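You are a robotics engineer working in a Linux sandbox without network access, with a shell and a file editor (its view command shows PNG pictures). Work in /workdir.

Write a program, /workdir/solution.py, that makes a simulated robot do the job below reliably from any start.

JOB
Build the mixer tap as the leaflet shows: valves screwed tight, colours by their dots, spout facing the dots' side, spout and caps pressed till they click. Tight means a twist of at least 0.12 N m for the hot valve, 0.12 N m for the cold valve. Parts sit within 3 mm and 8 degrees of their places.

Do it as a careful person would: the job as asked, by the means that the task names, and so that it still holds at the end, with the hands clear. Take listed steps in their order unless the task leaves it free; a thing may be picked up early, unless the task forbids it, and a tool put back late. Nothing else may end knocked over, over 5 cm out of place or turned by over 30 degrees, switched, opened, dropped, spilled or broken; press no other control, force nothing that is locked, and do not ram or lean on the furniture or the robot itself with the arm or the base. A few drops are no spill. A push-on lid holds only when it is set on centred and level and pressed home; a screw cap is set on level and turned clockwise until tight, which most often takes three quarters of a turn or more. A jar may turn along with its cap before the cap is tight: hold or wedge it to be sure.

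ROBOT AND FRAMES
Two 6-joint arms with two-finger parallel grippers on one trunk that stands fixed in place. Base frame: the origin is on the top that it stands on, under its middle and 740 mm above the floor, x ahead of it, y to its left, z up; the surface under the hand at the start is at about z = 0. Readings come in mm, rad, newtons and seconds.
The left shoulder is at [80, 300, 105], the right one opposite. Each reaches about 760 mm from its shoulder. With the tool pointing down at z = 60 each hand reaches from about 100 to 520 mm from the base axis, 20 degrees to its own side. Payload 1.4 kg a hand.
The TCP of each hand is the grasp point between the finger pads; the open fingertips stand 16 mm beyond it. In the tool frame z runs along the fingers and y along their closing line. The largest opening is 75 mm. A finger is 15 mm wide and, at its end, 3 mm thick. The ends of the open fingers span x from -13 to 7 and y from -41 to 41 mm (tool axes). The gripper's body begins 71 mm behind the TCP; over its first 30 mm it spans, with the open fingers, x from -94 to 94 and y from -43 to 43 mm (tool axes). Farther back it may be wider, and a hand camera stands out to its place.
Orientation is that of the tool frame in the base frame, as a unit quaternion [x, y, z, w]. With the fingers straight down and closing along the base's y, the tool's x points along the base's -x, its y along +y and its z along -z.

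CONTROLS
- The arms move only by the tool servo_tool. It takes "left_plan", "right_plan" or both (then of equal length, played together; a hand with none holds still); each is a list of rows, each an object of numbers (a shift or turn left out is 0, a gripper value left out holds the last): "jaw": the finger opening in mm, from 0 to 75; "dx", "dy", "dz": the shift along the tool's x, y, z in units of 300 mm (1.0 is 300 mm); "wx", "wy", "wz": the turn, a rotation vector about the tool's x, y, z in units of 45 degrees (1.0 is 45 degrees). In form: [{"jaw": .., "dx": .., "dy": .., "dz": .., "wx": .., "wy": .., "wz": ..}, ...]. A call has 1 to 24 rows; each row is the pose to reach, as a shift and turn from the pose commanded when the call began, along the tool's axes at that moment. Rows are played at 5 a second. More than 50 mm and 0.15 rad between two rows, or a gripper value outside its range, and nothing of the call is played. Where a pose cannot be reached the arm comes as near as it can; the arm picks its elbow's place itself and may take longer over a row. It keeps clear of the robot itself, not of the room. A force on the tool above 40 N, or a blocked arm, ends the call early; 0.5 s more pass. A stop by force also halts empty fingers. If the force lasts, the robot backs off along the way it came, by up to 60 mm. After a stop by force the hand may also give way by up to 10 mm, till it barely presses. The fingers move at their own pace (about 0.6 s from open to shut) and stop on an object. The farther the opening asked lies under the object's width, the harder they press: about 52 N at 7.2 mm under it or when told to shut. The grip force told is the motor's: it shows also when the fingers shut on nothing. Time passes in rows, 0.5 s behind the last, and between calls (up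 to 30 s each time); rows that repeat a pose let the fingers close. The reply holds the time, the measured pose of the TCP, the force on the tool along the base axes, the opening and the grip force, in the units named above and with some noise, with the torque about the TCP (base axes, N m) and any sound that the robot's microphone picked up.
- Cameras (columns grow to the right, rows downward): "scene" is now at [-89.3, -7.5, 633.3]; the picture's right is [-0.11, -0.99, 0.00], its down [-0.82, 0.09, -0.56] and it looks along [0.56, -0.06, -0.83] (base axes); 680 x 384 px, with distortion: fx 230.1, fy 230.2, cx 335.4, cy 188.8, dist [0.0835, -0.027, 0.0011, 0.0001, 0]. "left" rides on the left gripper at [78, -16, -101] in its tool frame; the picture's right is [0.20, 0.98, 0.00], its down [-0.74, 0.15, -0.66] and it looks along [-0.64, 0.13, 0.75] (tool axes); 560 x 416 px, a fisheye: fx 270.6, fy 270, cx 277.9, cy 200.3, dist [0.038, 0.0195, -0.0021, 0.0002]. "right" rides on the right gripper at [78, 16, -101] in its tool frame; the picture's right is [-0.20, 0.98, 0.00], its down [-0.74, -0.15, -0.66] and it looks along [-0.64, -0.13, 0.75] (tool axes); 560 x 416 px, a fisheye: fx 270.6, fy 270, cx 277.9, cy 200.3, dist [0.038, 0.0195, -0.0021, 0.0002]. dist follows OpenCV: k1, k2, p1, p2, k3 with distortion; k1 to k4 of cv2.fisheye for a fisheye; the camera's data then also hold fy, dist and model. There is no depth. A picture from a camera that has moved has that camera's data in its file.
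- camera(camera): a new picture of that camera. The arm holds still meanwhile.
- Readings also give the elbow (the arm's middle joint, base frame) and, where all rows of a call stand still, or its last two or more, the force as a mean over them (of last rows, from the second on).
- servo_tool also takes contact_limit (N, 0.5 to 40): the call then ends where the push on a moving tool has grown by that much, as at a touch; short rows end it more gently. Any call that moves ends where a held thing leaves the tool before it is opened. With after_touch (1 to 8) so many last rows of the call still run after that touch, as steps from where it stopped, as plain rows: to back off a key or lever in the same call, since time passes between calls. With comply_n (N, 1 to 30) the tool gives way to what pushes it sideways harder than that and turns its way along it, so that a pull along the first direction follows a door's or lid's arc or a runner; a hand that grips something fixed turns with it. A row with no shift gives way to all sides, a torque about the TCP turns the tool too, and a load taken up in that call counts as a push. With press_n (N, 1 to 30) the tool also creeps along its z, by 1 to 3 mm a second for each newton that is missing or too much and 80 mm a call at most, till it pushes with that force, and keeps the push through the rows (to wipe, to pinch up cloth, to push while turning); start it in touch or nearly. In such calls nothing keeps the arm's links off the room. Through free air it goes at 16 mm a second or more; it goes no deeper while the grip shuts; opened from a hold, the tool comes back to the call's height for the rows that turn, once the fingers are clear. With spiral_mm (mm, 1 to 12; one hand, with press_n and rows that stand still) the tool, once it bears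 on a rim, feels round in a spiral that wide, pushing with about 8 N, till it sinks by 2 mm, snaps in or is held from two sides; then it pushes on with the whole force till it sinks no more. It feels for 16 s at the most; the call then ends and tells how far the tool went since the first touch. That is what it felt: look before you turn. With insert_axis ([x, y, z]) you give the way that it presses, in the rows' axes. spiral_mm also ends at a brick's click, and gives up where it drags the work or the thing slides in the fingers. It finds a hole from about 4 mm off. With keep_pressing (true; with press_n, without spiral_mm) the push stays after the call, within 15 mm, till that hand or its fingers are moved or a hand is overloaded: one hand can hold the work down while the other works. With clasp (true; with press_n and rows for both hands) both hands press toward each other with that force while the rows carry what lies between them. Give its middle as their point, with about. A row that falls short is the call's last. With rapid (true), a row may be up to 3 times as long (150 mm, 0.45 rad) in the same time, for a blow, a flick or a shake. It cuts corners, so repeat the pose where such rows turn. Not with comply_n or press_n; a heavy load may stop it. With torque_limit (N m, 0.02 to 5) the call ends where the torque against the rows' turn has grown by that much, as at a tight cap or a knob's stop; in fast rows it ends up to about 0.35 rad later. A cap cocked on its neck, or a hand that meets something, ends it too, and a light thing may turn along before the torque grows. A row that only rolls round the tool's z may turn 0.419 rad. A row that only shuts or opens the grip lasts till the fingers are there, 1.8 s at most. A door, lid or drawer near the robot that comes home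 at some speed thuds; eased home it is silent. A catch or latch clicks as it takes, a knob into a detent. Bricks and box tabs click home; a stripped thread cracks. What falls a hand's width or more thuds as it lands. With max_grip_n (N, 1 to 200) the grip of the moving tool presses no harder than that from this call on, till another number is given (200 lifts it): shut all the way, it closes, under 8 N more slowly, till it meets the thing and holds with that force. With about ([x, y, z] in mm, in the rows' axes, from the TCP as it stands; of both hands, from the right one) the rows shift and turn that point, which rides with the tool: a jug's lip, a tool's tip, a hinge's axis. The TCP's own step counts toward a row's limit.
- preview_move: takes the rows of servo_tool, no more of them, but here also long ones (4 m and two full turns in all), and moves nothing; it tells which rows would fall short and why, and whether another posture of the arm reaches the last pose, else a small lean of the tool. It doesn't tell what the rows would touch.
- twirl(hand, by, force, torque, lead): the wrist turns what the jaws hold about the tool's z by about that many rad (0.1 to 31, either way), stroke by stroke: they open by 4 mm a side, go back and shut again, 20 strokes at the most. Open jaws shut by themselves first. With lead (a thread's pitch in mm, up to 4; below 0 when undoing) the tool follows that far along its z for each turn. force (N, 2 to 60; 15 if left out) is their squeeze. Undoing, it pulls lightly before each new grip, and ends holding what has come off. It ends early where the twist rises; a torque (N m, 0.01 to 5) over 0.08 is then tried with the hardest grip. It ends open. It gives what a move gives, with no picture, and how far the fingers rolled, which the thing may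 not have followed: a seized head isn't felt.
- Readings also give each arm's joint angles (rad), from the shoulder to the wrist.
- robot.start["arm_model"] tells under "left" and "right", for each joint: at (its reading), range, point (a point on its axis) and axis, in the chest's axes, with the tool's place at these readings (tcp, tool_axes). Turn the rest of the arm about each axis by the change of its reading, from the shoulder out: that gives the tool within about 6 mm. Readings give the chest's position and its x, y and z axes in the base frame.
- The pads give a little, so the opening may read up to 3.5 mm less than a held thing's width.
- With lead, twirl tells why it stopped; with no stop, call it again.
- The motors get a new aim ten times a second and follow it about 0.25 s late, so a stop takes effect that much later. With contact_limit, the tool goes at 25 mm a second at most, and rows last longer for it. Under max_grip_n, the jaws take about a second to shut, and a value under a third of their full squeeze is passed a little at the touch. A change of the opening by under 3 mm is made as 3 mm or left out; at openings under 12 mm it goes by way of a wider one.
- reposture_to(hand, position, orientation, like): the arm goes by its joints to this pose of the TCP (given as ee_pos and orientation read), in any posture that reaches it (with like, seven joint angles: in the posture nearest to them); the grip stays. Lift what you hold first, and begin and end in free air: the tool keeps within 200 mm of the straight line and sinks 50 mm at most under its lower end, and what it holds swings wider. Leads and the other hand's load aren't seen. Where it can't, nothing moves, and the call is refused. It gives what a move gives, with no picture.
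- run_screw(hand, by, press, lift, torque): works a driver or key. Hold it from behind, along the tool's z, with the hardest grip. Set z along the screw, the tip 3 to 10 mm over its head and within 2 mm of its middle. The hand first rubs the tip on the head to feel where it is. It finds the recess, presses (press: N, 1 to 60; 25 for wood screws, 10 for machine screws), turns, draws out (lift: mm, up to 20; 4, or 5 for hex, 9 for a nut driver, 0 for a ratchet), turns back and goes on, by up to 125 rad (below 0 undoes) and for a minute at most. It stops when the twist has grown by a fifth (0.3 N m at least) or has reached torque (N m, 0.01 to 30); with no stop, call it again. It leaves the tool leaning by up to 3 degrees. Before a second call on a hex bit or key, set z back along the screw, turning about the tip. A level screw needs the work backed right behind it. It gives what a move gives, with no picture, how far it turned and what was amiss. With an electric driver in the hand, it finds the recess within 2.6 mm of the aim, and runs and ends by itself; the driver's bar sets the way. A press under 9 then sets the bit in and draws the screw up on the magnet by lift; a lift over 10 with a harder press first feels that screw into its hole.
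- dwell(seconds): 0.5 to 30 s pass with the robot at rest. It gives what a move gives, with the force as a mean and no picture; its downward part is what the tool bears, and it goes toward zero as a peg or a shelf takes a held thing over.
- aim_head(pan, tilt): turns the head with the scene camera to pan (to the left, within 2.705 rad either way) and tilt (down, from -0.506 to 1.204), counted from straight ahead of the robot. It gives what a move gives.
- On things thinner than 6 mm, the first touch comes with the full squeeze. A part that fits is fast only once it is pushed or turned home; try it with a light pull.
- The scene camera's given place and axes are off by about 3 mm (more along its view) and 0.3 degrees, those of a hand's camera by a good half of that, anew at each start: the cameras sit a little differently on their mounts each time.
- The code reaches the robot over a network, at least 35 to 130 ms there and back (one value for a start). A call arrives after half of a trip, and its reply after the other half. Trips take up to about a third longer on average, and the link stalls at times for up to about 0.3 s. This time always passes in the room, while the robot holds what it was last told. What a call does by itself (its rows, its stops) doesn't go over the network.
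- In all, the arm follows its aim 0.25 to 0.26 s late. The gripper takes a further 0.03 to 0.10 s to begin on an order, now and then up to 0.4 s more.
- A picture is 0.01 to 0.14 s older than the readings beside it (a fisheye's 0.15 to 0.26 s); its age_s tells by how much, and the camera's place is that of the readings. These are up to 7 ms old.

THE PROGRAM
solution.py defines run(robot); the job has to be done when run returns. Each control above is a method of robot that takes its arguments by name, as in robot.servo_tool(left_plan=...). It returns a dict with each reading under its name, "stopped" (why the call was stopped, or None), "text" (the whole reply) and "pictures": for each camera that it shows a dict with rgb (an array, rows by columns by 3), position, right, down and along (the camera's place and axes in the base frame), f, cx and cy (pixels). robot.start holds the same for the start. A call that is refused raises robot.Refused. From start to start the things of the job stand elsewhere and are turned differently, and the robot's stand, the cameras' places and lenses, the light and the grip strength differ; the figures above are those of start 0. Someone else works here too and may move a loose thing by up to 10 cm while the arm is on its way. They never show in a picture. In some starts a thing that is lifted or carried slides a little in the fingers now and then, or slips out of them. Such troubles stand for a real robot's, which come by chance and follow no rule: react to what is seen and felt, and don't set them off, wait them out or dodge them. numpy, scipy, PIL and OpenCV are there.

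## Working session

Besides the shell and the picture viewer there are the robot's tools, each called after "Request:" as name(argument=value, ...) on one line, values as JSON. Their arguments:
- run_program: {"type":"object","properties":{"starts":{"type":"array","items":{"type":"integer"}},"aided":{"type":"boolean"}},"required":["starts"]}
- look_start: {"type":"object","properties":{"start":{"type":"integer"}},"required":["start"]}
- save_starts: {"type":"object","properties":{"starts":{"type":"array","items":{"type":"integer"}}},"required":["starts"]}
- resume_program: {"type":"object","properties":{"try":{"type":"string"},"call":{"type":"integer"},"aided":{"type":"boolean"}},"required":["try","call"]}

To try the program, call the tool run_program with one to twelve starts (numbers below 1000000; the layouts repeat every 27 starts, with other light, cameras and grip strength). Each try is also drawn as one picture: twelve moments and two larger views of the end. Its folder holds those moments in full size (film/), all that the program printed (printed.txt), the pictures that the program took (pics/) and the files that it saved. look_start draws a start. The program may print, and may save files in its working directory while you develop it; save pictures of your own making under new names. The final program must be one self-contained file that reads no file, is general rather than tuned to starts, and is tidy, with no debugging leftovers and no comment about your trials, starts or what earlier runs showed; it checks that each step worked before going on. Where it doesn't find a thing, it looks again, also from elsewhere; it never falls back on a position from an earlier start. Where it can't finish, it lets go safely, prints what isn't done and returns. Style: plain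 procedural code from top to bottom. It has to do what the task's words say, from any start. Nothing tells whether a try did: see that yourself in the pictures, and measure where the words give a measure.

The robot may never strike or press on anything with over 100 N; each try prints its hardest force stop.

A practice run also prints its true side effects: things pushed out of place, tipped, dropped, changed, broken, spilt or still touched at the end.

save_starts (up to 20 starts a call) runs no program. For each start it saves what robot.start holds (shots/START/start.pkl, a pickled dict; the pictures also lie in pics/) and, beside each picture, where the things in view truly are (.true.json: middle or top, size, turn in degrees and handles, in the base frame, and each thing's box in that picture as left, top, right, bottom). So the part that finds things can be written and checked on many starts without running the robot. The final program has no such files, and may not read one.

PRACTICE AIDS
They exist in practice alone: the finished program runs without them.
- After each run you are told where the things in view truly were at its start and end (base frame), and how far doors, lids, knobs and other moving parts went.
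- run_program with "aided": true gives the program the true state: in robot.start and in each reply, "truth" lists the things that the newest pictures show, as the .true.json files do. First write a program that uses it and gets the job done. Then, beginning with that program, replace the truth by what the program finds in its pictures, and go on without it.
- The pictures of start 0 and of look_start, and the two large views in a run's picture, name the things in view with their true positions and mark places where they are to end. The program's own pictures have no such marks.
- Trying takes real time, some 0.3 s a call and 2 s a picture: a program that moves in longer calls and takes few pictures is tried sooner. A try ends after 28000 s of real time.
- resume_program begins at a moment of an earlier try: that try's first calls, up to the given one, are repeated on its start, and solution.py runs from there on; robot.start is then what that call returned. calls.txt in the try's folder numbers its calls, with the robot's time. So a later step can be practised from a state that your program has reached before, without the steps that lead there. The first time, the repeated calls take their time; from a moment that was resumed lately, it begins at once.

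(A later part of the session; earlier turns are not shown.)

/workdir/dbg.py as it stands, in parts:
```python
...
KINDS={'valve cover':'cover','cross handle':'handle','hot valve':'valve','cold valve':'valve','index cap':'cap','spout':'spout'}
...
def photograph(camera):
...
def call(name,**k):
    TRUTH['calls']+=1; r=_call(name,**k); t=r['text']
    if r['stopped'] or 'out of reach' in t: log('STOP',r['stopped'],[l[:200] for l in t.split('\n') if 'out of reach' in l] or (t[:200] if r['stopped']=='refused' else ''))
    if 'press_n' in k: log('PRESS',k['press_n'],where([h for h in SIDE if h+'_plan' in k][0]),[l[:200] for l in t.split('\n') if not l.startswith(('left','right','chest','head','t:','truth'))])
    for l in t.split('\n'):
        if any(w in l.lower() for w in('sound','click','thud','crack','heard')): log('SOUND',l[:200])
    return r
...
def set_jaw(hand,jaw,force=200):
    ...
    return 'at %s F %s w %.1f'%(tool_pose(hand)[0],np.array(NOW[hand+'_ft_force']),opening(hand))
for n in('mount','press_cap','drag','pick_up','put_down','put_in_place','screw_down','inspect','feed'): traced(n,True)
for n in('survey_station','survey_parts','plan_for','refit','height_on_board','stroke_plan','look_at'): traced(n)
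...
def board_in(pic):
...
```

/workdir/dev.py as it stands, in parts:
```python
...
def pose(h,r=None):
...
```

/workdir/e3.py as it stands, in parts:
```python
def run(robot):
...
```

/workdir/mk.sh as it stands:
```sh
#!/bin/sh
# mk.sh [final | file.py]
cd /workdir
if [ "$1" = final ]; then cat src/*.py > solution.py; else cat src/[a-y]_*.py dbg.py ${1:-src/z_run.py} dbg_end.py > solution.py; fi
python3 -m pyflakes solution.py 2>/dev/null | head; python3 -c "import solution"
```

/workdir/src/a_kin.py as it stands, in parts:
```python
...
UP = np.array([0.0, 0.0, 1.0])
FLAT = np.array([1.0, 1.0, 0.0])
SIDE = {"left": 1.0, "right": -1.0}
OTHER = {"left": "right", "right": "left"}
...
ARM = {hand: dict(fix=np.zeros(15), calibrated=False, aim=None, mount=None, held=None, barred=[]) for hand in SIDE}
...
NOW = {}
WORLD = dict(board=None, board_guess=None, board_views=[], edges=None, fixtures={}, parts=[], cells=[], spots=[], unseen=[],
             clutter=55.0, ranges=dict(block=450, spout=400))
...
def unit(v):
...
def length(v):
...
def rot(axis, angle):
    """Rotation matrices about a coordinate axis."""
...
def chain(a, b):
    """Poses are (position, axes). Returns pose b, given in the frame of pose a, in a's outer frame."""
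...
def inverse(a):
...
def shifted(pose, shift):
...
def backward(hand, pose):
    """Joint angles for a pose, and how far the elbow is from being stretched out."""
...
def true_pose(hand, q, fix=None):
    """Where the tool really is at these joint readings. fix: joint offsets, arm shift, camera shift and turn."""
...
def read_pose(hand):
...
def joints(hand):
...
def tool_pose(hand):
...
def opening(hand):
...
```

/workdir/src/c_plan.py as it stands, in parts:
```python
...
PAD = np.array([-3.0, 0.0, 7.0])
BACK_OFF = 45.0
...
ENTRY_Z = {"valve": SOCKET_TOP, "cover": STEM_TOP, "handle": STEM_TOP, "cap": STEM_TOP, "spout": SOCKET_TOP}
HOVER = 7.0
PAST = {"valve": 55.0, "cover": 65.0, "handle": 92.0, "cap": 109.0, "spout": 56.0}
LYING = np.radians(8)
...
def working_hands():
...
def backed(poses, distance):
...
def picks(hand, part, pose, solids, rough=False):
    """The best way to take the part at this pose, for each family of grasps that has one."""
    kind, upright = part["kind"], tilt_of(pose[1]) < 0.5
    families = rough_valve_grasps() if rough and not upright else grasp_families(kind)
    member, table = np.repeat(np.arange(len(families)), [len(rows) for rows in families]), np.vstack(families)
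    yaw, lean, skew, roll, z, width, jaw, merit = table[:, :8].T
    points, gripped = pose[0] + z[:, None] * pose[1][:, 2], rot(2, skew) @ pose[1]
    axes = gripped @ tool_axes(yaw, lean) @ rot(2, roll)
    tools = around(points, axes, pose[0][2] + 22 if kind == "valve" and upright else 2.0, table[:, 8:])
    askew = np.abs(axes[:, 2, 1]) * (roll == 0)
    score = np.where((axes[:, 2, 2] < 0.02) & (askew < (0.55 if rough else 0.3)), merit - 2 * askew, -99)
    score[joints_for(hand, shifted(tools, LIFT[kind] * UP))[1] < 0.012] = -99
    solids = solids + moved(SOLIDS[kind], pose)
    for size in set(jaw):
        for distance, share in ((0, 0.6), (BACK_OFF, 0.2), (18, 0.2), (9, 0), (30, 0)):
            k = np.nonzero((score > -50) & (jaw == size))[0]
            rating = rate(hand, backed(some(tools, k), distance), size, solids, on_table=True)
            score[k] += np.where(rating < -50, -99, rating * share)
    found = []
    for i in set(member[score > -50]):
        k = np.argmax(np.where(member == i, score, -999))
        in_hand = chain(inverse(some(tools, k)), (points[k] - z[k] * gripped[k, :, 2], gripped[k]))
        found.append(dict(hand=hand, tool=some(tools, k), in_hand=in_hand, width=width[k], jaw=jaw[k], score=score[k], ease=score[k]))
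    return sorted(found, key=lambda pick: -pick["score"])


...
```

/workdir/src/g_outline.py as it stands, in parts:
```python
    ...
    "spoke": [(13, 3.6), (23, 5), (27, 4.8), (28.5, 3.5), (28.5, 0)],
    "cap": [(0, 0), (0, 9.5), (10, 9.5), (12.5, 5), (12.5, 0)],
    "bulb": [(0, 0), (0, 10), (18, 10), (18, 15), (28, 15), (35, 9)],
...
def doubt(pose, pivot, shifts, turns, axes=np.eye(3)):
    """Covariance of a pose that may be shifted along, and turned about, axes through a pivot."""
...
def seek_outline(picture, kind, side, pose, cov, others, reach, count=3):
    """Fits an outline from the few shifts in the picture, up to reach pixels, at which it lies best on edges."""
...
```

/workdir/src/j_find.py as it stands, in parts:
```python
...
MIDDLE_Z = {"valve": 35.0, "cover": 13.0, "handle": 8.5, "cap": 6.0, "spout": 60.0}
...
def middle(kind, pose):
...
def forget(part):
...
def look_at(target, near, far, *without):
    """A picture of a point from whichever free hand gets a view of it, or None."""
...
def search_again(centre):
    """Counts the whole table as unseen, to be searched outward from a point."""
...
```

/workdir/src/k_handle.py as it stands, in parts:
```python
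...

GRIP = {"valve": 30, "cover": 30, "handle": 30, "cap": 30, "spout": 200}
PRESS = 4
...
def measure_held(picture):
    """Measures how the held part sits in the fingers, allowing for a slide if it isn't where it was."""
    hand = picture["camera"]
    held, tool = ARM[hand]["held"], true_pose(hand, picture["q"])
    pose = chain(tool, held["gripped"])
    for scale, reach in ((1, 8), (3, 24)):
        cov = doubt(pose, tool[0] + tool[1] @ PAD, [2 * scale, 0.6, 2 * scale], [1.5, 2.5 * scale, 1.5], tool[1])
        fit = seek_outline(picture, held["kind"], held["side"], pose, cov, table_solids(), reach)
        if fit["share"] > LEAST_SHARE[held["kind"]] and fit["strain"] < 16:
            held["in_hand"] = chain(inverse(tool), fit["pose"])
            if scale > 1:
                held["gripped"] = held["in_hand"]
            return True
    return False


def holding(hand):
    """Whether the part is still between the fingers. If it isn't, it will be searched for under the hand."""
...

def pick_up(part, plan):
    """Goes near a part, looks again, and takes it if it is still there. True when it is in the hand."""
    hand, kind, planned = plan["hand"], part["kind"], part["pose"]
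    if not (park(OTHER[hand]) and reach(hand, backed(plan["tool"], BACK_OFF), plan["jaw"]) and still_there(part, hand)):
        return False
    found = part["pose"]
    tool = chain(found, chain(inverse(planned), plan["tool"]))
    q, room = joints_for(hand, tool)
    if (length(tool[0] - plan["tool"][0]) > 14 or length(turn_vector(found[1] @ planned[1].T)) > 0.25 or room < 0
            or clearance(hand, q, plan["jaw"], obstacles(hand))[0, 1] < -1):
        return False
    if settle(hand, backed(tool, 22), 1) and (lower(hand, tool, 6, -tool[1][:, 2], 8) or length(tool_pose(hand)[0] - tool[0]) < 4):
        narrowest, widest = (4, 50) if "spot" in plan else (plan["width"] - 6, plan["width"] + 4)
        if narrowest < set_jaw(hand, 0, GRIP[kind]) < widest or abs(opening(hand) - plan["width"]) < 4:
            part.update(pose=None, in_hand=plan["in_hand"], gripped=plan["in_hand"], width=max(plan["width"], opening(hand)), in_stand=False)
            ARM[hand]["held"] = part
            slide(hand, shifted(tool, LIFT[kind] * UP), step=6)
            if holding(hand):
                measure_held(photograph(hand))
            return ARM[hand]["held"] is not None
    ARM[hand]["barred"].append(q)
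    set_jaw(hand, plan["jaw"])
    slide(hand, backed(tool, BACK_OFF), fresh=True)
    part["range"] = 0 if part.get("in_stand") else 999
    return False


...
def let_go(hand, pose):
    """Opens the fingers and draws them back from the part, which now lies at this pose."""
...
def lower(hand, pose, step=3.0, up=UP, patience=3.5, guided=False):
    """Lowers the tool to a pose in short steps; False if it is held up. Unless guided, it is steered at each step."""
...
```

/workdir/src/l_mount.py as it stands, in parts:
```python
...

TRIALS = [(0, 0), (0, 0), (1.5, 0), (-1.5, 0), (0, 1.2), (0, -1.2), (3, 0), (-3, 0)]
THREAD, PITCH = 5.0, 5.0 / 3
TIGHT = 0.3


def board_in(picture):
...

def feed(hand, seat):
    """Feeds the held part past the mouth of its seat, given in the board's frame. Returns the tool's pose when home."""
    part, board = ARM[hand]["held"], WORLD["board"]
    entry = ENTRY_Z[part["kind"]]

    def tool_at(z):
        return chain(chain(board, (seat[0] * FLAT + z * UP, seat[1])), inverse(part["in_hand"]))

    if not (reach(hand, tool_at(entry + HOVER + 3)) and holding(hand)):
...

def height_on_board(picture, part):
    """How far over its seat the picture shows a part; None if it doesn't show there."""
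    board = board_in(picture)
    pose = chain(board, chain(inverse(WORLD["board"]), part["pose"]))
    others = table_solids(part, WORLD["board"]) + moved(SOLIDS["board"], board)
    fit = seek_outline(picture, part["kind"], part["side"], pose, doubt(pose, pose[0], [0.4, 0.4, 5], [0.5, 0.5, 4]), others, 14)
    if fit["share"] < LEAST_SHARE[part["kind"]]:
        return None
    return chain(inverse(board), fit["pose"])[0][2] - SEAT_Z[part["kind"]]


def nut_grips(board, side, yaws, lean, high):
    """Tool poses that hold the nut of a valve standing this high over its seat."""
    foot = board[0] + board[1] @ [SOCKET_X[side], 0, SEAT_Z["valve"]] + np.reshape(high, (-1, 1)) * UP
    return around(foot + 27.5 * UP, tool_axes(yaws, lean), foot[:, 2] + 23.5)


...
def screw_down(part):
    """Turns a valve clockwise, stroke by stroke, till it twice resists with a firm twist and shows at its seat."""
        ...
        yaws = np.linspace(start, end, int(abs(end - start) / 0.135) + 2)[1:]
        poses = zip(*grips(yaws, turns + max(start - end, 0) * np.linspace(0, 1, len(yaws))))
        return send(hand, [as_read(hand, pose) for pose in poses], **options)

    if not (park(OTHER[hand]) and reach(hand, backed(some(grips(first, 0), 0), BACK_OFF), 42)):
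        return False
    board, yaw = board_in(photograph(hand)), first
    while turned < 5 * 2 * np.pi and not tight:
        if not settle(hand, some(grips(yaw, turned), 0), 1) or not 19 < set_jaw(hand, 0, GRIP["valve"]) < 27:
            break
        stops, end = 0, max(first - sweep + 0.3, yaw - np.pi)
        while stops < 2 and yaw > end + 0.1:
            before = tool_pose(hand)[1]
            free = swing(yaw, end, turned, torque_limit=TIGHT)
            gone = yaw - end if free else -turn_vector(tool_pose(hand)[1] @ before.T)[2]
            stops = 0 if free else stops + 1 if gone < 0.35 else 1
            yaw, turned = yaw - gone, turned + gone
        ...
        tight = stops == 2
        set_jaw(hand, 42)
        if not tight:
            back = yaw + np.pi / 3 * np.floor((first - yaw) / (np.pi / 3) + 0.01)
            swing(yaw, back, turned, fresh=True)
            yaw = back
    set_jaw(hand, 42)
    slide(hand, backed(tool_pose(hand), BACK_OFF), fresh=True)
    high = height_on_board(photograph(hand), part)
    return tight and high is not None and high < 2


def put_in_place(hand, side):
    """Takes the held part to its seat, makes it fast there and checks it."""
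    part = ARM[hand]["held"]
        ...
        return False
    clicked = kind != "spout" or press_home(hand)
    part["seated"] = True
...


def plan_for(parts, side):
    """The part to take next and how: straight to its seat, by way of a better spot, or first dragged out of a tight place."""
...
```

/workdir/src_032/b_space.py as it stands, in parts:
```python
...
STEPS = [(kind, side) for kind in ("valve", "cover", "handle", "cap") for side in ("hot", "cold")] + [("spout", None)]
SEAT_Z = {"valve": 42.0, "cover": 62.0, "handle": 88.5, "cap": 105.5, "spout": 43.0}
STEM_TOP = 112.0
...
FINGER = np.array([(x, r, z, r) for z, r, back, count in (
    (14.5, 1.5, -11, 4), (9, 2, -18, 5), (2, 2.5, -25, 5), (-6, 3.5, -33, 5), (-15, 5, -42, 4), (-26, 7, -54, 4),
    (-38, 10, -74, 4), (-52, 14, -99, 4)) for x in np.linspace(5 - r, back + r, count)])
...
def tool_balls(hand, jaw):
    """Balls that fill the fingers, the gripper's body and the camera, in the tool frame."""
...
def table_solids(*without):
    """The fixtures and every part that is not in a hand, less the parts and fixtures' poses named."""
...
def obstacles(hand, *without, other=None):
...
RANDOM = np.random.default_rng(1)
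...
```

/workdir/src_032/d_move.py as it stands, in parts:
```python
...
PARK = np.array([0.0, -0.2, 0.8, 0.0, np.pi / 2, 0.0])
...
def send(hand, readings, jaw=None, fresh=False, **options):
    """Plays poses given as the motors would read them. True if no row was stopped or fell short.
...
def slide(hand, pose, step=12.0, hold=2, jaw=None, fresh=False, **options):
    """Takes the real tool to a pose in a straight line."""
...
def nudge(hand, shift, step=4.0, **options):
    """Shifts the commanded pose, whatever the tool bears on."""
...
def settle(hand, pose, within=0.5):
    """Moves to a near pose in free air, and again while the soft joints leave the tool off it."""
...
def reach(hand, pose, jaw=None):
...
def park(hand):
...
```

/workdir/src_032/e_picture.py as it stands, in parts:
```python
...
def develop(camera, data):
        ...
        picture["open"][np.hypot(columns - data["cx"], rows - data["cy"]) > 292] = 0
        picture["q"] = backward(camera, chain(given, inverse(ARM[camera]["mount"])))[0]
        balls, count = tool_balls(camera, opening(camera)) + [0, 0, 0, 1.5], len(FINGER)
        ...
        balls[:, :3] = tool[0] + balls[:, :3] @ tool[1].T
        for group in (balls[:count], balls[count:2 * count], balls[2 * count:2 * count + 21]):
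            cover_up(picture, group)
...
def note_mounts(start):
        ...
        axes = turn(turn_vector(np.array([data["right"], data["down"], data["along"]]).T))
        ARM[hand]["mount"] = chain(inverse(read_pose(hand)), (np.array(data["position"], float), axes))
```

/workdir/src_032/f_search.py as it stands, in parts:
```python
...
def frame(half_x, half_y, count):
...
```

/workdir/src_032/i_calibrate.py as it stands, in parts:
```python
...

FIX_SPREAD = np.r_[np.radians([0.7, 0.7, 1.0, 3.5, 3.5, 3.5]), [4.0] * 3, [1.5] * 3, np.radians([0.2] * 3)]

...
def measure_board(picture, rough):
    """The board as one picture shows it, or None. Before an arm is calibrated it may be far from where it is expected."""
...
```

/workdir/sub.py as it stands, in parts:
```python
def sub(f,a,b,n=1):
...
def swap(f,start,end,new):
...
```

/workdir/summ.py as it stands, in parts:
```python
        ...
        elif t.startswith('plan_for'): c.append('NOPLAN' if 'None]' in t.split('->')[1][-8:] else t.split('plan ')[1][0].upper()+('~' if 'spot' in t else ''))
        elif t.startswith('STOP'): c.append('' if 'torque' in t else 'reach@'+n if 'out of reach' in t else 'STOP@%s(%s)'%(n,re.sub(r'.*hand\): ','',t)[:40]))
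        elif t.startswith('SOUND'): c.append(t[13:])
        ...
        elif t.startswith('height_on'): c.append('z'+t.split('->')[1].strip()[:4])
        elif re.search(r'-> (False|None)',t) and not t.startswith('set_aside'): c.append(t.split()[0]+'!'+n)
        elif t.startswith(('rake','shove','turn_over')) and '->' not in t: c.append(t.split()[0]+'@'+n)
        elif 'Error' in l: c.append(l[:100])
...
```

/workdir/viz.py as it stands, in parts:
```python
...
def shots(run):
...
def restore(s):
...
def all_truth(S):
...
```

```bash
cd /workdir; cat > q11.py <<'E'
from viz import *
from multiprocessing import Pool
def one(run):
  out=[]
  try: S=shots(run)
  except Exception: return out
  T=all_truth(S); sp=[t for t in T if t['name']=='spout']
  if not sp or 'arm' not in S[-1]: return out
  sp=sp[0]; B=rot(2,np.radians(sp['yaw'])); vs=[np.array(t['centre']) for t in T if 'valve' in t['name'] and t['centre'][2] in(75,77) and t['tilt']<2]; last=None
  for s in S:
    if not s['tag'].endswith('feed'): continue
    pic=restore(s); h=s['camera']; held=ARM[h]['held']; kind=held['kind']
    if kind=='spout': continue
    f=measure_board(pic,False)
    if not f: continue
    b=f['pose']; tool=true_pose(h,pic['q']); pose=chain(tool,held['in_hand']); l=chain(inverse(b),pose); side=np.sign(l[0][0])*75
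    if l[0][2]<ENTRY_Z[kind]+4 or last==(kind,side): continue
    last=(kind,side)
    c=[t for t in s['now']['truth'] if KINDS.get(t['name'])==kind and length(np.array(t['centre'])-pose[0]-MIDDLE_Z[kind]*UP)<25]
    if not c: continue
    o=np.array(sp['centre'])*FLAT-B@[200,105,0]+B@[side,0,0]; near=[v*FLAT for v in vs if length(v*FLAT-o)<10]
    if near: o=np.mean(near,0)
    tc=(np.array(c[0]['centre'])-o)@B; sight=unit(pose[0]-pic['eye'])@b[1]
    def err(p):
        l=chain(inverse(b),p); return (l[0]+l[1][:,2]*{'valve':35,'cover':13,'handle':8.5,'cap':6.25}[kind]-[side,0,0]-tc)@sight
    row=[err(chain(tool,held['gripped']))]
    for sg in(2,10):
        fit=seek_outline(pic,kind,held['side'],pose,doubt(pose,tool[0]+tool[1]@PAD,[sg,.6,sg],[1.5,2.5,1.5],tool[1]),table_solids(),8); row.append(err(fit['pose']))
    out.append((kind,run[:3]+'_'+run[9:],s['call'],row,sight[2]))
  return out
if __name__=='__main__':
    runs=sorted(d.split('/')[-1] for a in sys.argv[1:] for d in glob.glob('runs/'+a+'*'))
    with Pool(2) as P: R=sum(P.map(one,runs),[])
    for k in('valve','cover','handle','cap'):
        A=np.array([r[3] for r in R if r[0]==k]); print(k,len(A),'prior/2/10 mean',A.mean(0),'sd',A.std(0))
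        print('   ',' '.join('%s(%.0f %.0f %.0f)'%(r[1],*r[3]) for r in R if r[0]==k))
E
OMP_NUM_THREADS=1 python3 q11.py 028 033
```

```text
valve 16 prior/2/10 mean [-0.73 -0.42 -0.1 ] sd [2.19 1.94 2.96]
    028_1(-0 0 -0) 028_1(-4 -1 -1) 028_2(-1 -0 1) 028_3(2 2 2) 028_5(-1 1 3) 028_7(-1 -3 -4) 028_7(-1 -2 -3) 028_9(2 3 2) 028_9(-4 -3 4) 033_1(-1 -0 -0) 033_15(2 1 1) 033_15(-4 -3 0) 033_25(2 1 1) 033_25(-4 -3 -8) 033_3(2 2 2) 033_3(-0 -1 -1)
cover 14 prior/2/10 mean [-0.25 -0.18 -0.14] sd [1.71 0.75 0.89]
    028_1(-2 -1 -1) 028_1(-3 -1 -1) 028_7(1 -0 -0) 028_7(0 -1 -1) 028_9(0 1 1) 028_9(-2 1 1) 033_1(-2 -1 -1) 033_1(0 0 0) 033_15(1 -1 -1) 033_15(-2 -0 -0) 033_25(1 -0 -0) 033_25(3 -0 -1) 033_3(2 0 0) 033_3(-1 0 2)
handle 14 prior/2/10 mean [1.31 0.87 1.27] sd [2.21 1.12 1.38]
    028_1(1 1 0) 028_1(-1 -0 1) 028_7(1 0 -0) 028_7(2 1 1) 028_9(2 1 1) 028_9(3 4 5) 033_1(-0 -0 0) 033_1(-3 0 2) 033_15(1 0 1) 033_15(-1 0 0) 033_25(0 0 1) 033_25(5 1 1) 033_3(4 2 2) 033_3(4 3 3)
cap 10 prior/2/10 mean [2.56 2.31 2.14] sd [2.12 1.82 2.49]
    028_1(2 2 2) 028_7(4 3 1) 028_7(-0 -1 -2) 028_9(-1 0 2) 033_1(3 2 3) 033_15(6 6 8) 033_25(4 3 1) 033_25(1 1 1) 033_3(5 4 3) 033_3(2 2 4)
```

```bash
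cd /workdir; cat > ed.py <<'E'
from sub import *
# readings give the joints; nominal mount
swap('e_picture.py','        picture["q"] = backward(','        for group in','''        picture["q"], tool = joints(camera), chain(given, inverse(ARM[camera]["mount"]))
        balls, count = tool_balls(camera, opening(camera)) + [0, 0, 0, 1.5], len(FINGER)
        balls[:, :3] = tool[0] + balls[:, :3] @ tool[1].T
''')
sub('e_picture.py','''ARM[hand]["mount"] = chain(inverse(read_pose(hand)), (np.array(data["position"], float), axes))''','''ARM[hand]["mount"] = np.array([77.7, -16.1 * SIDE[hand], -101.0]), read_pose(hand)[1].T @ axes''')
sub('i_calibrate.py','[4.0] * 3, [1.5] * 3,','[4.0] * 3, [1.5, 1.5, 2.5],')
sub('g_outline.py','"cap": [(0, 0), (0, 9.5), (10, 9.5), (12.5, 5), (12.5, 0)]','"cap": [(0, 0), (0, 9.3), (9.8, 9.3), (12.3, 5), (12.3, 0)]')
sub('a_kin.py','"cap": 105.5','"cap": 106.5')
sub('c_plan.py','"cap": 109.0','"cap": 109.8')
sub('c_plan.py','pose[0][2] + 22 if kind == "valve" and upright else 2.0,','pose[0][2] + (22 if kind == "valve" else 2.5) if upright else 2.0,')
sub('k_handle.py','GRIP = {"valve": 30, "cover": 30, "handle": 30, "cap": 30, "spout": 200}','GRIP = {"valve": 200, "cover": 30, "handle": 200, "cap": 200, "spout": 200}')
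sub('k_handle.py','''            held["in_hand"] = chain(inverse(tool), fit["pose"])
            if scale > 1:
                held["gripped"] = held["in_hand"]
''','''            in_hand = chain(inverse(tool), fit["pose"])
            held.update(in_hand=shifted(in_hand, held["touch"]), gripped=in_hand if scale > 1 else held["gripped"])
''')
sub('k_handle.py','''gripped=plan["in_hand"], width=max(plan["width"], opening(hand)), in_stand=False)''','''gripped=plan["in_hand"], touch=np.zeros(3),
                        width=max(plan["width"], opening(hand)), in_stand=False)''')
swap('l_mount.py','TRIALS =','THREAD,','''# Offsets for the trials at a seat, along and across the camera's view.
TRIALS = [(0, 0), (0, 0), (0, 0), (2.5, 0), (-2.5, 0), (0, 2), (0, -2)]
''')
swap('l_mount.py','def feed(','def height_on_board(','''def push_down(hand, force, **options):
    down = (read_pose(hand)[1].T @ -UP).tolist()
    send(hand, [ARM[hand]["aim"] or read_pose(hand)] * 10, press_n=force, insert_axis=down, **options)


def ease_off(hand):
    for _ in range(10):
        if NOW[hand + "_ft_force"][2] > 5:
            nudge(hand, 3 * UP)


def feed(hand, seat):
    """Feeds the held part past the mouth of its seat, which is given in the board's frame.

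    A picture tells poorly how far off the part is; the height at which it meets the rim tells that.
    A cap goes in only a little way, so it is first set on the rim on purpose."""
    part = ARM[hand]["held"]
    kind, entry = part["kind"], ENTRY_Z[part["kind"]]

    def tool_at(board, z):
        return chain(chain(board, (seat[0] * FLAT + z * UP, seat[1])), inverse(part["in_hand"]))

    def look():
        picture = photograph(hand)
        measure_held(picture)
        board, foot = board_in(picture), chain(tool_pose(hand), part["in_hand"])[0]
        return board, (foot - board[0]) @ board[1][:, 2], unit(foot - picture["eye"])

    if not (reach(hand, tool_at(WORLD["board"], entry + HOVER + 3)) and holding(hand)):
        return False
    for trial, (along, across) in enumerate([(0, 5.5)] * (kind == "cap") + TRIALS):
        board, _, sight = look()
        aside = along * unit(sight * FLAT) + across * unit(np.cross(UP, sight))
        settle(hand, shifted(tool_at(board, entry + HOVER), aside), 1)
        if lower(hand, shifted(tool_at(board, entry - 3), aside), patience=4.5):
            lower(hand, tool_at(board, seat[0][2] - 2), 3 if kind == "cap" else 5, guided=True)
        elif trial > (kind == "cap"):
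            push_down(hand, 10, spiral_mm=4)
        if not holding(hand):
            return False
        board, high, sight = look()
        if high < PAST[kind] and (trial or kind != "cap"):
            return True
        if abs(high - entry) < 7:
            change = (entry - high) * sight[2] / (sight[2] ** 2 + 0.02) * sight @ tool_pose(hand)[1]
            part.update(touch=part["touch"] + change, in_hand=shifted(part["in_hand"], change))
        nudge(hand, 8 * UP)
        settle(hand, tool_at(board, entry + HOVER + 3), 2)
    return False


def press_home(hand):
    """Pushes the held part down, harder each time, till there is a click. Then takes the push off."""
    NOW["heard"] = ""
    for force in (10, 16, 23, 29, None, None, None):
        stopped = push_down(hand, force) if force else not nudge(hand, -2.5 * UP)
        clicked = "snap" in NOW["heard"] or "click" in NOW["heard"]
        if clicked or stopped:
            break
    ease_off(hand)
    return clicked


def press_again(part, high):
    """Takes a fresh hold of a part that stands this high over its seat and presses it home. True if it clicked."""
    kind, pose = part["kind"], shifted(part["pose"], high * UP)
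    plans = [pick for hand in working_hands() for pick in picks(hand, part, pose, obstacles(hand, part, other=PARK))]
    plan = max(plans, key=lambda pick: pick["score"] - 8 * pick["tool"][1][2, 2] * (kind != "spout") + RANDOM.random() / 2, default=None)
    hand = plan and plan["hand"]
    if not (plan and park(OTHER[hand]) and reach(hand, backed(plan["tool"], BACK_OFF), plan["jaw"])):
        return False
    tool, clicked = chain(board_in(photograph(hand)), chain(inverse(WORLD["board"]), plan["tool"])), False
    if close_in(hand, tool) and abs(set_jaw(hand, 0, GRIP[kind]) - plan["width"]) < 5:
        if kind in CLICKING:
            clicked = press_home(hand)
        else:
            push_down(hand, 10, spiral_mm=3)
            ease_off(hand)
    set_jaw(hand, plan["jaw"])
    slide(hand, backed(tool, BACK_OFF), fresh=True)
    return clicked


''')
sub('l_mount.py','TIGHT = 0.3\n','TIGHT = 0.3\nCLICKING = ("cap", "spout")\n')
sub('l_mount.py','def nut_grips(','''def checked_height(hand, part):
    """How far over its seat a part stands, as this hand or else a view from elsewhere shows it; None if it isn't there."""
    high = height_on_board(photograph(hand), part)
    for near, far in ((150, 220), (200, 280)):
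        if high is None or high > 2.5:
            picture = look_at(middle(part["kind"], part["pose"]), near, far, part)
            again = picture and height_on_board(picture, part)
            high = high if again is None else again
    return high


def nut_grips(''')
sub('l_mount.py','''    high = height_on_board(photograph(hand), part)
    return tight and high is not None and high < 2
''','''    high = checked_height(hand, part)
    return tight and high is not None and high < 2.5
''')
swap('l_mount.py','    clicked = kind != "spout"','def plan_for(','''    fast = kind not in CLICKING or press_home(hand)
    ease_off(hand)
    part["seated"] = True
    let_go(hand, seat)
    if kind == "valve":
        part["pose"] = shifted(seat, -THREAD * UP)
        return screw_down(part) or screw_down(part)
    for _ in range(4):
        high = checked_height(hand, part)
        if high is None and not (fast and kind in CLICKING):
            forget(part)
            part["seated"] = False
            search_again(seat[0] * FLAT)
            return False
        if fast and (high is None or high < 2.5):
            return True
        fast = press_again(part, max(high, 1.5)) or fast
    return False


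''')
sub('k_handle.py','''def pick_up(''','''def close_in(hand, tool):
    """Brings the open fingers to a grasp along their own direction. False if something holds them off."""
    return settle(hand, backed(tool, 22), 1) and (lower(hand, tool, 6, -tool[1][:, 2], 8) or length(tool_pose(hand)[0] - tool[0]) < 4)


def pick_up(''')
sub('k_handle.py','''    if settle(hand, backed(tool, 22), 1) and (lower(hand, tool, 6, -tool[1][:, 2], 8) or length(tool_pose(hand)[0] - tool[0]) < 4):
''','''    if close_in(hand, tool):
''')
sub('l_mount.py','''set_jaw(hand, 0, GRIP["valve"]) < 27''','''set_jaw(hand, 0, 30) < 27''')
E
python3 ed.py; sed -i "s/'press_cap'/'press_again'/" dbg.py; sed -i "s/if 'press_n' in k: log('PRESS',k\['press_n'\]/if 'press_n' in k: log('PRESS',('spiral' if 'spiral_mm' in k else k['press_n'])/" dbg.py
sed -i "s/'' if 'torque' in t else/'' if 'torque' in t or 'it sank' in t else/" summ.py
./mk.sh; sed -n '/^def mount/,$p' src/l_mount.py | tail -12; sed -n '/^def set_aside/,$p' src/k_handle.py | head -8; grep -n "inspect!" -c /dev/null; sed -n '/inspect/,+3p' runs/033_start25/log.txt | head -24 | cut -c1-160
```

```text
        if not pick_up(part, plan):
            continue
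        if "spot" in plan:
            put_down(hand, plan["spot"])
        else:
            done = put_in_place(hand, side)
            if part["seated"]:
                return done
        set_aside(hand)
    return False


def set_aside(hand):
    """Lays the held part on the nearest bare spot where it can be let go, as it lay when it was taken."""
    for _ in range(4):
        if not holding(hand):
            return
        part = ARM[hand]["held"]
        poses = spot_poses(part["kind"], part["lay"])
        score = rate_places(hand, part["kind"], part["gripped"], part["width"], poses, 30, obstacles(hand), True)
0
  51   inspect hot valve [542.5  76.3  15.3] t97
  56    look_at [566.9 101.   10.7] 150 240 hot valve [542.5  76.3  15.3] t97 -> pic 
  56   inspect -> None 
  56   inspect  cover [161.6 -62.8  -0.1] t1
  61   inspect -> None 
  61   inspect cold cap [554.  341.7  -0.1] t0
  66    look_at [554.  341.7   5.9] 150 240 cold cap [554.  341.7  -0.1] t0 -> pic 
  66   inspect -> None 
  92   inspect hot valve [476.4 280.5  15.9] t98
  95    look_at [477.9 315.1  11. ] 150 240 hot valve [476.4 280.5  15.9] t98 -> pic 
  95   inspect -> None 
  95   plan_for [hot valve [476.2 280.6  15. ] t98] hot -> [hot valve [476.2 280.6  15. ] t98, plan left w24 j42 s-1.5 tool [477.2 309.2  21.2] lean 25] Traceback (most recent call last):
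  File "/workdir/ed.py", line 10, in <module>
    sub('a_kin.py','"cap": 105.5','"cap": 106.5')
    ~~~^^^^^^^^^^^^^^^^^^^^^^^^^^^^^^^^^^^^^^^^^^
  File "/workdir/sub.py", line 2, in sub
    s=open('/workdir/src/'+f).read(); assert a in s,(f,a); open('/workdir/src/'+f,'w').write(s.replace(a,b) if n==0 else s.replace(a,b,n))
                                             ^^^^^^
AssertionError: ('a_kin.py', '"cap": 105.5')
Traceback (most recent call last):
  File "<string>", line 1, in <module>
    import solution
  File "/workdir/solution.py", line 1984, in <module>
    for n in('mount','press_again','drag','pick_up','put_down','put_in_place','screw_down','inspect','feed'): traced(n,True)
                                                                                                              ~~~~~~^^^^^^^^
  File "/workdir/solution.py", line 1964, in traced
    fn=globals()[name]
       ~~~~~~~~~^^^^^^
KeyError: 'press_again'
```

```bash
cd /workdir; python3 - <<'E'
s=open('ed.py').read(); a=s.index("# readings give"); b=s.index("sub('a_kin.py'")
open('ed.py','w').write(s[:a]+s[b:].replace("sub('a_kin.py'","sub('b_space.py'",1))
E
python3 ed.py; sed -i "s/not t.startswith('set_aside')/not t.startswith(('set_aside','inspect','drag'))/; s/('rake','shove','turn_over')/('drag','press_again')/" summ.py; ./mk.sh
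```

```text
(no output)
```

Request:
run_program(starts=[15,25,1,7,9], aided=true)

```text
start 15: the program ran to its end; ended at 1089 s after 605 calls; force stops 1, the hardest at 43 N; side effects: none; picture: runs/037_start15/film.png
truly, at the start (base frame, mm): valve cover middle [249.0, 156.0, 13.0], turned 21.0 degrees; cross handle middle [580.0, 496.0, 9.0], turned -52.0 degrees; valve cover middle [379.0, -23.0, 13.0], turned 162.0 degrees; cross handle middle [167.0, 187.0, 9.0], turned -108.0 degrees; hot valve middle [522.0, 127.0, 11.0], turned 98.0 degrees; index cap middle [82.0, -47.0, 6.0], turned -76.0 degrees; cold valve middle [610.0, 202.0, 11.0], turned 36.0 degrees; index cap middle [455.0, 376.0, 6.0], turned 42.0 degrees; spout middle [260.0, -104.0, 88.0], turned -135.0 degrees; tap leaflet middle [525.0, -131.0, 133.0], turned -130.0 degrees
truly, at the end (base frame, mm): valve cover middle [378.0, 166.0, 75.0], turned 49.0 degrees; cross handle middle [379.0, 166.0, 97.0], turned -134.0 degrees; valve cover middle [273.0, 60.0, 75.0], turned -91.0 degrees; cross handle middle [272.0, 60.0, 97.0], turned -42.0 degrees; index cap middle [378.0, 166.0, 113.0], turned 43.0 degrees; index cap middle [272.0, 60.0, 113.0], turned -19.0 degrees; spout middle [294.0, 143.0, 123.0], turned -134.0 degrees
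The tap is built.

start 25: the program ran to its end; ended at 1055 s after 576 calls; force stops 1, the hardest at 41 N; side effects: none; picture: runs/037_start25/film.png
truly, at the start (base frame, mm): valve cover middle [500.0, 117.0, 13.0], turned -80.0 degrees; cross handle middle [191.0, 219.0, 9.0], turned -7.0 degrees; valve cover middle [158.0, -64.0, 13.0], turned -77.0 degrees; cross handle middle [405.0, 22.0, 9.0], turned 159.0 degrees; hot valve middle [567.0, 97.0, 11.0], turned 43.0 degrees; index cap middle [145.0, -162.0, 6.0], turned -146.0 degrees; cold valve middle [638.0, 188.0, 11.0], turned -130.0 degrees; index cap middle [551.0, 341.0, 6.0], turned -47.0 degrees; spout middle [260.0, -104.0, 88.0], turned -135.0 degrees; tap leaflet middle [587.0, -131.0, 133.0], turned -136.0 degrees
truly, at the end (base frame, mm): valve cover middle [379.0, 166.0, 75.0], turned -154.0 degrees; cross handle middle [378.0, 166.0, 98.0], turned 49.0 degrees; valve cover middle [273.0, 60.0, 75.0], turned -90.0 degrees; cross handle middle [272.0, 60.0, 97.0], turned 132.0 degrees; index cap middle [378.0, 166.0, 113.0], turned -70.0 degrees; index cap middle [272.0, 60.0, 113.0], turned -2.0 degrees; spout middle [294.0, 143.0, 123.0], turned -134.0 degrees
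The tap is built.

start 1: the program ran to its end; ended at 1433 s after 695 calls; force stops 1, the hardest at 41 N; side effects: none; picture: runs/037_start1/film.png
truly, at the start (base frame, mm): valve cover middle [399.0, 325.0, 13.0], turned -24.0 degrees; cross handle middle [599.0, 221.0, 9.0], turned -46.0 degrees; valve cover middle [303.0, -82.0, 13.0], turned -9.0 degrees; cross handle middle [175.0, 197.0, 9.0], turned -112.0 degrees; hot valve middle [396.0, 221.0, 11.0], turned -8.0 degrees; index cap middle [-62.0, -72.0, 6.0], turned 146.0 degrees; cold valve middle [477.0, 367.0, 11.0], turned -41.0 degrees; index cap middle [525.0, 437.0, 6.0], turned -129.0 degrees; spout middle [189.0, -104.0, 88.0], turned -135.0 degrees; tap leaflet middle [565.0, -37.0, 133.0], turned -131.0 degrees
truly, at the end (base frame, mm): valve cover middle [201.0, 60.0, 75.0], turned -114.0 degrees; cross handle middle [201.0, 60.0, 97.0], turned -44.0 degrees; valve cover middle [308.0, 166.0, 75.0], turned 19.0 degrees; cross handle middle [308.0, 166.0, 97.0], turned -41.0 degrees; index cap middle [308.0, 166.0, 113.0], turned 162.0 degrees; index cap middle [202.0, 60.0, 113.0], turned -143.0 degrees; spout middle [223.0, 142.0, 123.0], turned -132.0 degrees
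The tap is built.

start 7: the program ran to its end; ended at 1849 s after 840 calls; force stops 0; side effects: none; picture: runs/037_start7/film.png
truly, at the start (base frame, mm): valve cover middle [546.0, 352.0, 13.0], turned 39.0 degrees; cross handle middle [340.0, 347.0, 9.0], turned 10.0 degrees; valve cover middle [164.0, 55.0, 13.0], turned -168.0 degrees; cross handle middle [163.0, -133.0, 9.0], turned -10.0 degrees; hot valve middle [492.0, 102.0, 11.0], turned -169.0 degrees; index cap middle [15.0, -106.0, 6.0], turned 7.0 degrees; cold valve middle [478.0, 380.0, 11.0], turned -156.0 degrees; index cap middle [465.0, 462.0, 6.0], turned -87.0 degrees; spout middle [260.0, -104.0, 88.0], turned -135.0 degrees; tap leaflet middle [591.0, -66.0, 133.0], turned -135.0 degrees
truly, at the end (base frame, mm): valve cover middle [379.0, 166.0, 75.0], turned 8.0 degrees; cross handle middle [378.0, 166.0, 97.0], turned -43.0 degrees; valve cover middle [272.0, 61.0, 75.0], turned -153.0 degrees; cross handle middle [272.0, 60.0, 97.0], turned 30.0 degrees; index cap middle [378.0, 166.0, 113.0], turned 96.0 degrees; index cap middle [272.0, 60.0, 113.0], turned -102.0 degrees; spout middle [313.0, -69.0, 22.0], turned 60.0 degrees
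Not done: spout

start 9: the program ran to its end; ended at 1107 s after 599 calls; force stops 0; side effects: none; picture: runs/037_start9/film.png
truly, at the start (base frame, mm): valve cover middle [353.0, 36.0, 13.0], turned 120.0 degrees; cross handle middle [447.0, 155.0, 9.0], turned 111.0 degrees; valve cover middle [101.0, -59.0, 13.0], turned 171.0 degrees; cross handle middle [-66.0, -81.0, 9.0], turned 57.0 degrees; hot valve middle [502.0, 233.0, 42.0], turned -135.0 degrees; index cap middle [79.0, 2.0, 6.0], turned 50.0 degrees; cold valve middle [630.0, 248.0, 11.0], turned 102.0 degrees; index cap middle [457.0, 413.0, 6.0], turned -154.0 degrees; spout middle [224.0, -69.0, 88.0], turned -135.0 degrees; tap leaflet middle [571.0, -44.0, 133.0], turned -139.0 degrees
truly, at the end (base frame, mm): valve cover middle [237.0, 95.0, 75.0], turned -166.0 degrees; cross handle middle [343.0, 202.0, 98.0], turned 47.0 degrees; valve cover middle [342.0, 201.0, 75.0], turned 94.0 degrees; cross handle middle [237.0, 96.0, 97.0], turned 134.0 degrees; index cap middle [343.0, 202.0, 113.0], turned -116.0 degrees; index cap middle [237.0, 95.0, 113.0], turned -96.0 degrees; spout middle [260.0, 179.0, 123.0], turned -135.0 degrees
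The tap is built.
```

```bash
cd /workdir; python3 summ.py 037
```

```text
037_start1 o28 calls 695 cpu 101 | 157:va-ho L~ o L b? held@210 b? held@222 pspiral z-0.0 | 271:va-co L~ o L b? held@322 b? held@333 pspiral z-0.0 | 381:co-ho L held@413 z-0.9 | 419:co-co L held@452 z-0.8 | 458:ha-ho L held@485 z0.30 | 491:ha-co L held@518 z-0.6 | 524:ca-ho R held@551 held@562 p10 p16 p23 p29 snap z-0.5 | 581:ca-co L held@608 held@621 p10 p16 snap z-1.1 | 630:sp-No R pick_up!635 R held@657 held@667 pspiral b? held@681 pspiral b? p10 p16 p23 STOP@688(the force on the tool passed its limit a) p29 snap b? z-0.2
037_start7 o9 calls 840 cpu 108 | 89:va-ho L held@116 z-0.7 | 161:va-co L held@188 z0.23 | 238:co-ho L held@272 z-0.0 | 278:co-co R z-0.3 | 319:ha-ho L z-0.4 | 355:ha-co L z-0.2 | 388:ca-ho L held@401 held@418 held@428 held@443 h? p10 p16 p23 snap z-3.3 | 455:ca-co L held@477 held@490 p10 p16 snap z-0.9 | 499:sp-No R held@523 held@534 pspiral b? b? held@552 b? p10 p16 p23 p29 press_home!571 b? zNone reach@580 o zNone o zNone put_in_place!586 o6 thud, thud o39 x o x o3 x o2 reach@764 reach@765 reach@766 x reach@767 reach@768 reach@769 reach@770 reach@771 reach@772 reach@773 reach@774 reach@775 x o15 FAILED
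037_start9 o2 calls 599 cpu 58 | 65:va-ho L held@94 z-0.1 | 137:va-co L held@146 held@158 held@170 pspiral z-3.0 | 216:co-ho L z-1.1 | 255:co-co L refit!258 pick_up!258 R held@295 z-0.6 | 301:ha-ho L refit!306 pick_up!306 R held@333 held@344 pspiral h? h? reach@355 held@362 h? zNone o zNone o zNone put_in_place!375 L held@402 z-0.0 | 408:ha-co L held@436 z-0.3 | 442:ca-ho L pick_up!454 o L held@485 held@497 p10 p16 snap z-0.6 | 506:ca-co L held@530 held@542 p10 p16 p23 snap z-0.6 | 554:sp-No R held@582 b? p10 p16 p23 snap b? z2.09
037_start15 o9 calls 605 cpu 65 | 82:va-ho L z-0.4 | 156:va-co L~ h? h? o L b? z-0.1 | 254:co-ho L held@288 z-0.9 | 293:co-co R z-0.9 | 332:ha-ho L held@363 z0.21 | 369:ha-co L held@397 z1.92 | 402:ca-ho L held@429 held@444 h? p10 p16 p23 p29 snap z-0.5 | 460:ca-co L pick_up!472 o L held@498 held@512 p10 p16 p23 p29 snap z-3.0 | 526:sp-No R b? held@548 b? held@564 p10 p16 p23 STOP@570(the force on the tool passed its limit a) p29 press_home!576 b? z-2.7 press_again@579 b? p10 p16 p23 snap b? z-0.9
037_start25 o7 calls 576 cpu 62 | 80:va-ho L~ o L held@127 held@137 pspiral z0.20 | 178:va-co L held@190 h? held@204 held@216 pspiral z0.02 | 280:co-ho L held@311 z-0.5 | 317:co-co L held@350 z-0.7 | 356:ha-ho L held@380 z0.24 | 386:ha-co R held@418 z-0.0 | 424:ca-ho L held@453 held@469 p10 p16 p23 snap z-1.2 | 481:ca-co L held@506 held@521 p10 p16 p23 p29 snap z-0.6 | 535:sp-No R held@563 b? p10 p16 p23 STOP@569(the force on the tool passed its limit a) p29 snap b? z-0.9
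```

```bash
cd /workdir; awk '/ mount spout/{p=1} p' runs/037_start7/log.txt | grep -v "parts \[" | cut -c1-175 | sed -n 2,48p; python3 - <<'E'
from viz import *
S=shots('037_start7'); last=None
for s in S:
    t=[(t['centre'],t['yaw'],t['tilt']) for t in s['now'].get('truth',[]) if t['name']=='cross handle' and length(np.array(t['centre'][:2])-[272,60])<12 or t['name']=='spout' and s['call']>500]
    if t and t!=last and s['call']<600: print(s['call'],s['tag'][6:],t); last=t
E
```

```text
 499   plan_for [ spout [ 291.6 -131.8    6.6] t0] None -> [ spout [ 291.6 -131.8    6.6] t0, plan right w18 j44 s-1.0 tool [ 291.5 -139.3   72.5] lean 59] 
 499   pick_up  spout [ 291.6 -131.8    6.6] t0 plan right w18 j44 s-1.0 tool [ 291.5 -139.3   72.5] lean 59
 504    refit pic  spout [ 288.1 -130.3    6. ] t0 -> True 
 511    lower right [ 288.1 -133.6   71.2] t119 6 [-0.  -0.9  0.5] 8 -> True at [ 288.3 -133.5   71.1] F [ 1.3 -0.8  1.7] w 44.2
 512    grip 18.2 at [ 288.6 -133.8   70.7] F [-0.3 -0.9  0.7] w 18.2
 514    grip 18.2 at [ 289.6 -134.8   98.1] F [-0.6 -0.1 -3.2] w 18.2
 515    measure_held pic -> True shift [ 0.2 -0.4 -1.2] turn [-0.6 -0.8 -0.6]
 515   pick_up -> True 
 515   put_in_place right None
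 515    feed right [ 0.  0. 43.] t0
 517     grip 18.2 at [325.4 106.6 136.1] F [ 0.2  0.6 -0.8] w 18.2
 518     measure_held pic -> True shift [-0.1 -0.3 -0. ] turn [-0.  -1.6 -0.7]
 518     board fit 0.66/70 [-1.6  0.7 -0.1] foot [ 2.7  0.3 70.1]
 523     lower right [326.9 108.5 123.9] t121 -> False at [326.8 109.9 128.6] F [ 1.1 -0.4  2.7] w 18.2
 524     grip 18.2 at [326.8 109.9 128.6] F [-0.7 -1.2  1.4] w 18.2
 525     measure_held pic -> True shift [-0.  -0.4  0. ] turn [-0.1 -1.4 -0.8]
 525     board fit 0.62/63 [-1.4  0.3 -0.5] foot [-2.2 -1.6 63.1]
 528     measure_held pic -> True shift [-0.9 -1.   5.1] turn [-0.1 -1.4 -0.8]
 528     board fit 0.64/69 [-0.4 -0.1  0.5] foot [ 1.7 -1.5 68.9]
 534     lower right [327.3 102.7 126.4] t121 -> False at [328.3 104.  128.8] F [-1.6 -1.4 -0.2] w 18.2
 535     PRESS spiral at [328.5 105.9 125.7] F [-1.2 -2.4  8. ] w 18.2 ['the right tool went since the first touch: [0.7, -0.4, -0.2]']
 536     grip 18.2 at [328.5 105.9 125.7] F [-2.2 -3.1  8.5] w 18.2
 537     measure_held pic -> True shift [-2.7 -1.4  5.2] turn [-0.9 -1.9 -1.8]
 537     board None None foot [-12.8  -4.5  61.4]
 542     measure_held pic -> True shift [-2.6 -1.5  6.1] turn [-1.1 -1.8 -1.7]
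 542     board None None foot [ 0.6  0.4 70.8]
 548     lower right [327.1 101.4 125.2] t122 -> True at [326.8 101.2 125.2] F [ 0.8 -0.3 -0.8] w 18.2
 552     lower right [327.1 101.4 108.2] t122 5 -> False at [327.1 102.1 110.7] F [0.5 0.5 3.6] w 18.2
 553     grip 18.2 at [327.  102.2 110.7] F [ 0.1 -0.5  2.5] w 18.2
 554     measure_held pic -> True shift [-1.1 -0.8  6.3] turn [0. 0. 0.]
 554     board None None foot [14.9 13.7 38.6]
 554    feed -> True 
 554    press_home right
 555     PRESS 10 at [326.5 106.4 108.5] F [-1.7 -4.8  7.8] w 18.2 []
 556     PRESS 16 at [327.1 120.3 102.3] F [-4.3  1.2  8.6] w 17.9 []
 557     PRESS 23 at [328.7 117.1  68.9] F [-2.8 -7.6 18.6] w 17.7 []
 558     PRESS 29 at [337.1 129.2  57.2] F [-2.8  0.3 21.2] w 17.7 []
 571    press_home -> False at [337.9 124.2  65.3] F [0.2 8.4 8.8] w 17.7
 578     board None None 
 578    height_on_board pic  spout [328.1 113.8  43. ] t0 -> None 
 580     STOP None ['right hand out of reach, approached as far as the arm can: row 3 (row 3: the arm is stretched; short by 32.0 mm and 0.07 rad)']
 584    look_at [328.1 113.8 103. ] 150 220  spout [328.1 113.8  43. ] t0 -> pic 
 584     board fit 0.82/148 [-0.6 -0.4  0.9] 
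 584    height_on_board pic  spout [328.1 113.8  43. ] t0 -> None 
 586    look_at [328.1 113.8 103. ] 200 280  spout [328.1 113.8  43. ] t0 -> pic 
 586     board fit 0.84/113 [0.4 0.2 1.6] 
 586    height_on_board pic  spout [328.1 113.8  43. ] t0 -> None 
374 put_in_place/feed [([272.0, 64.0, 134.0], 43.0, 1)]
385 put_in_place/feed [([272.0, 60.0, 98.0], 43.0, 2)]
388 put_in_place [([272.0, 60.0, 97.0], 43.0, 1)]
504 pick_up [([272.0, 60.0, 97.0], 43.0, 1), ([260.0, -104.0, 88.0], -135.0, 0)]
515 pick_up [([272.0, 60.0, 97.0], 43.0, 1), ([260.0, -105.0, 114.0], -135.0, 1)]
518 put_in_place/feed [([272.0, 60.0, 97.0], 43.0, 1), ([293.0, 137.0, 149.0], -135.0, 3)]
525 put_in_place/feed [([272.0, 60.0, 97.0], 43.0, 1), ([294.0, 140.0, 142.0], -134.0, 2)]
528 put_in_place/feed [([272.0, 60.0, 97.0], 43.0, 1), ([292.0, 134.0, 149.0], -135.0, 3)]
537 put_in_place/feed [([272.0, 60.0, 97.0], 43.0, 1), ([294.0, 135.0, 135.0], -131.0, 12)]
542 put_in_place/feed [([272.0, 60.0, 97.0], 43.0, 1), ([294.0, 132.0, 142.0], -135.0, 20)]
554 put_in_place/feed [([272.0, 60.0, 97.0], 43.0, 1), ([294.0, 134.0, 116.0], -136.0, 19)]
578 put_in_place [([272.0, 60.0, 97.0], 30.0, 1), ([305.0, 130.0, 51.0], 132.0, 113)]
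584 put_in_place/look_at [([272.0, 60.0, 97.0], 30.0, 1), ([268.0, -264.0, 718.0], -1.0, 178)]
586 put_in_place/look_at [([272.0, 60.0, 97.0], 30.0, 1), ([269.0, -265.0, 718.0], -1.0, 178)]
```

```bash
cd /workdir; python3 look.py 037_start7:516,526,536,554,574:0,0,70:130 037_start9:326,335,347,364,367:-75,0,100:90 037_start1:659,669:0,0,70:130 > /dev/null && echo ok
```

```text
ok
```

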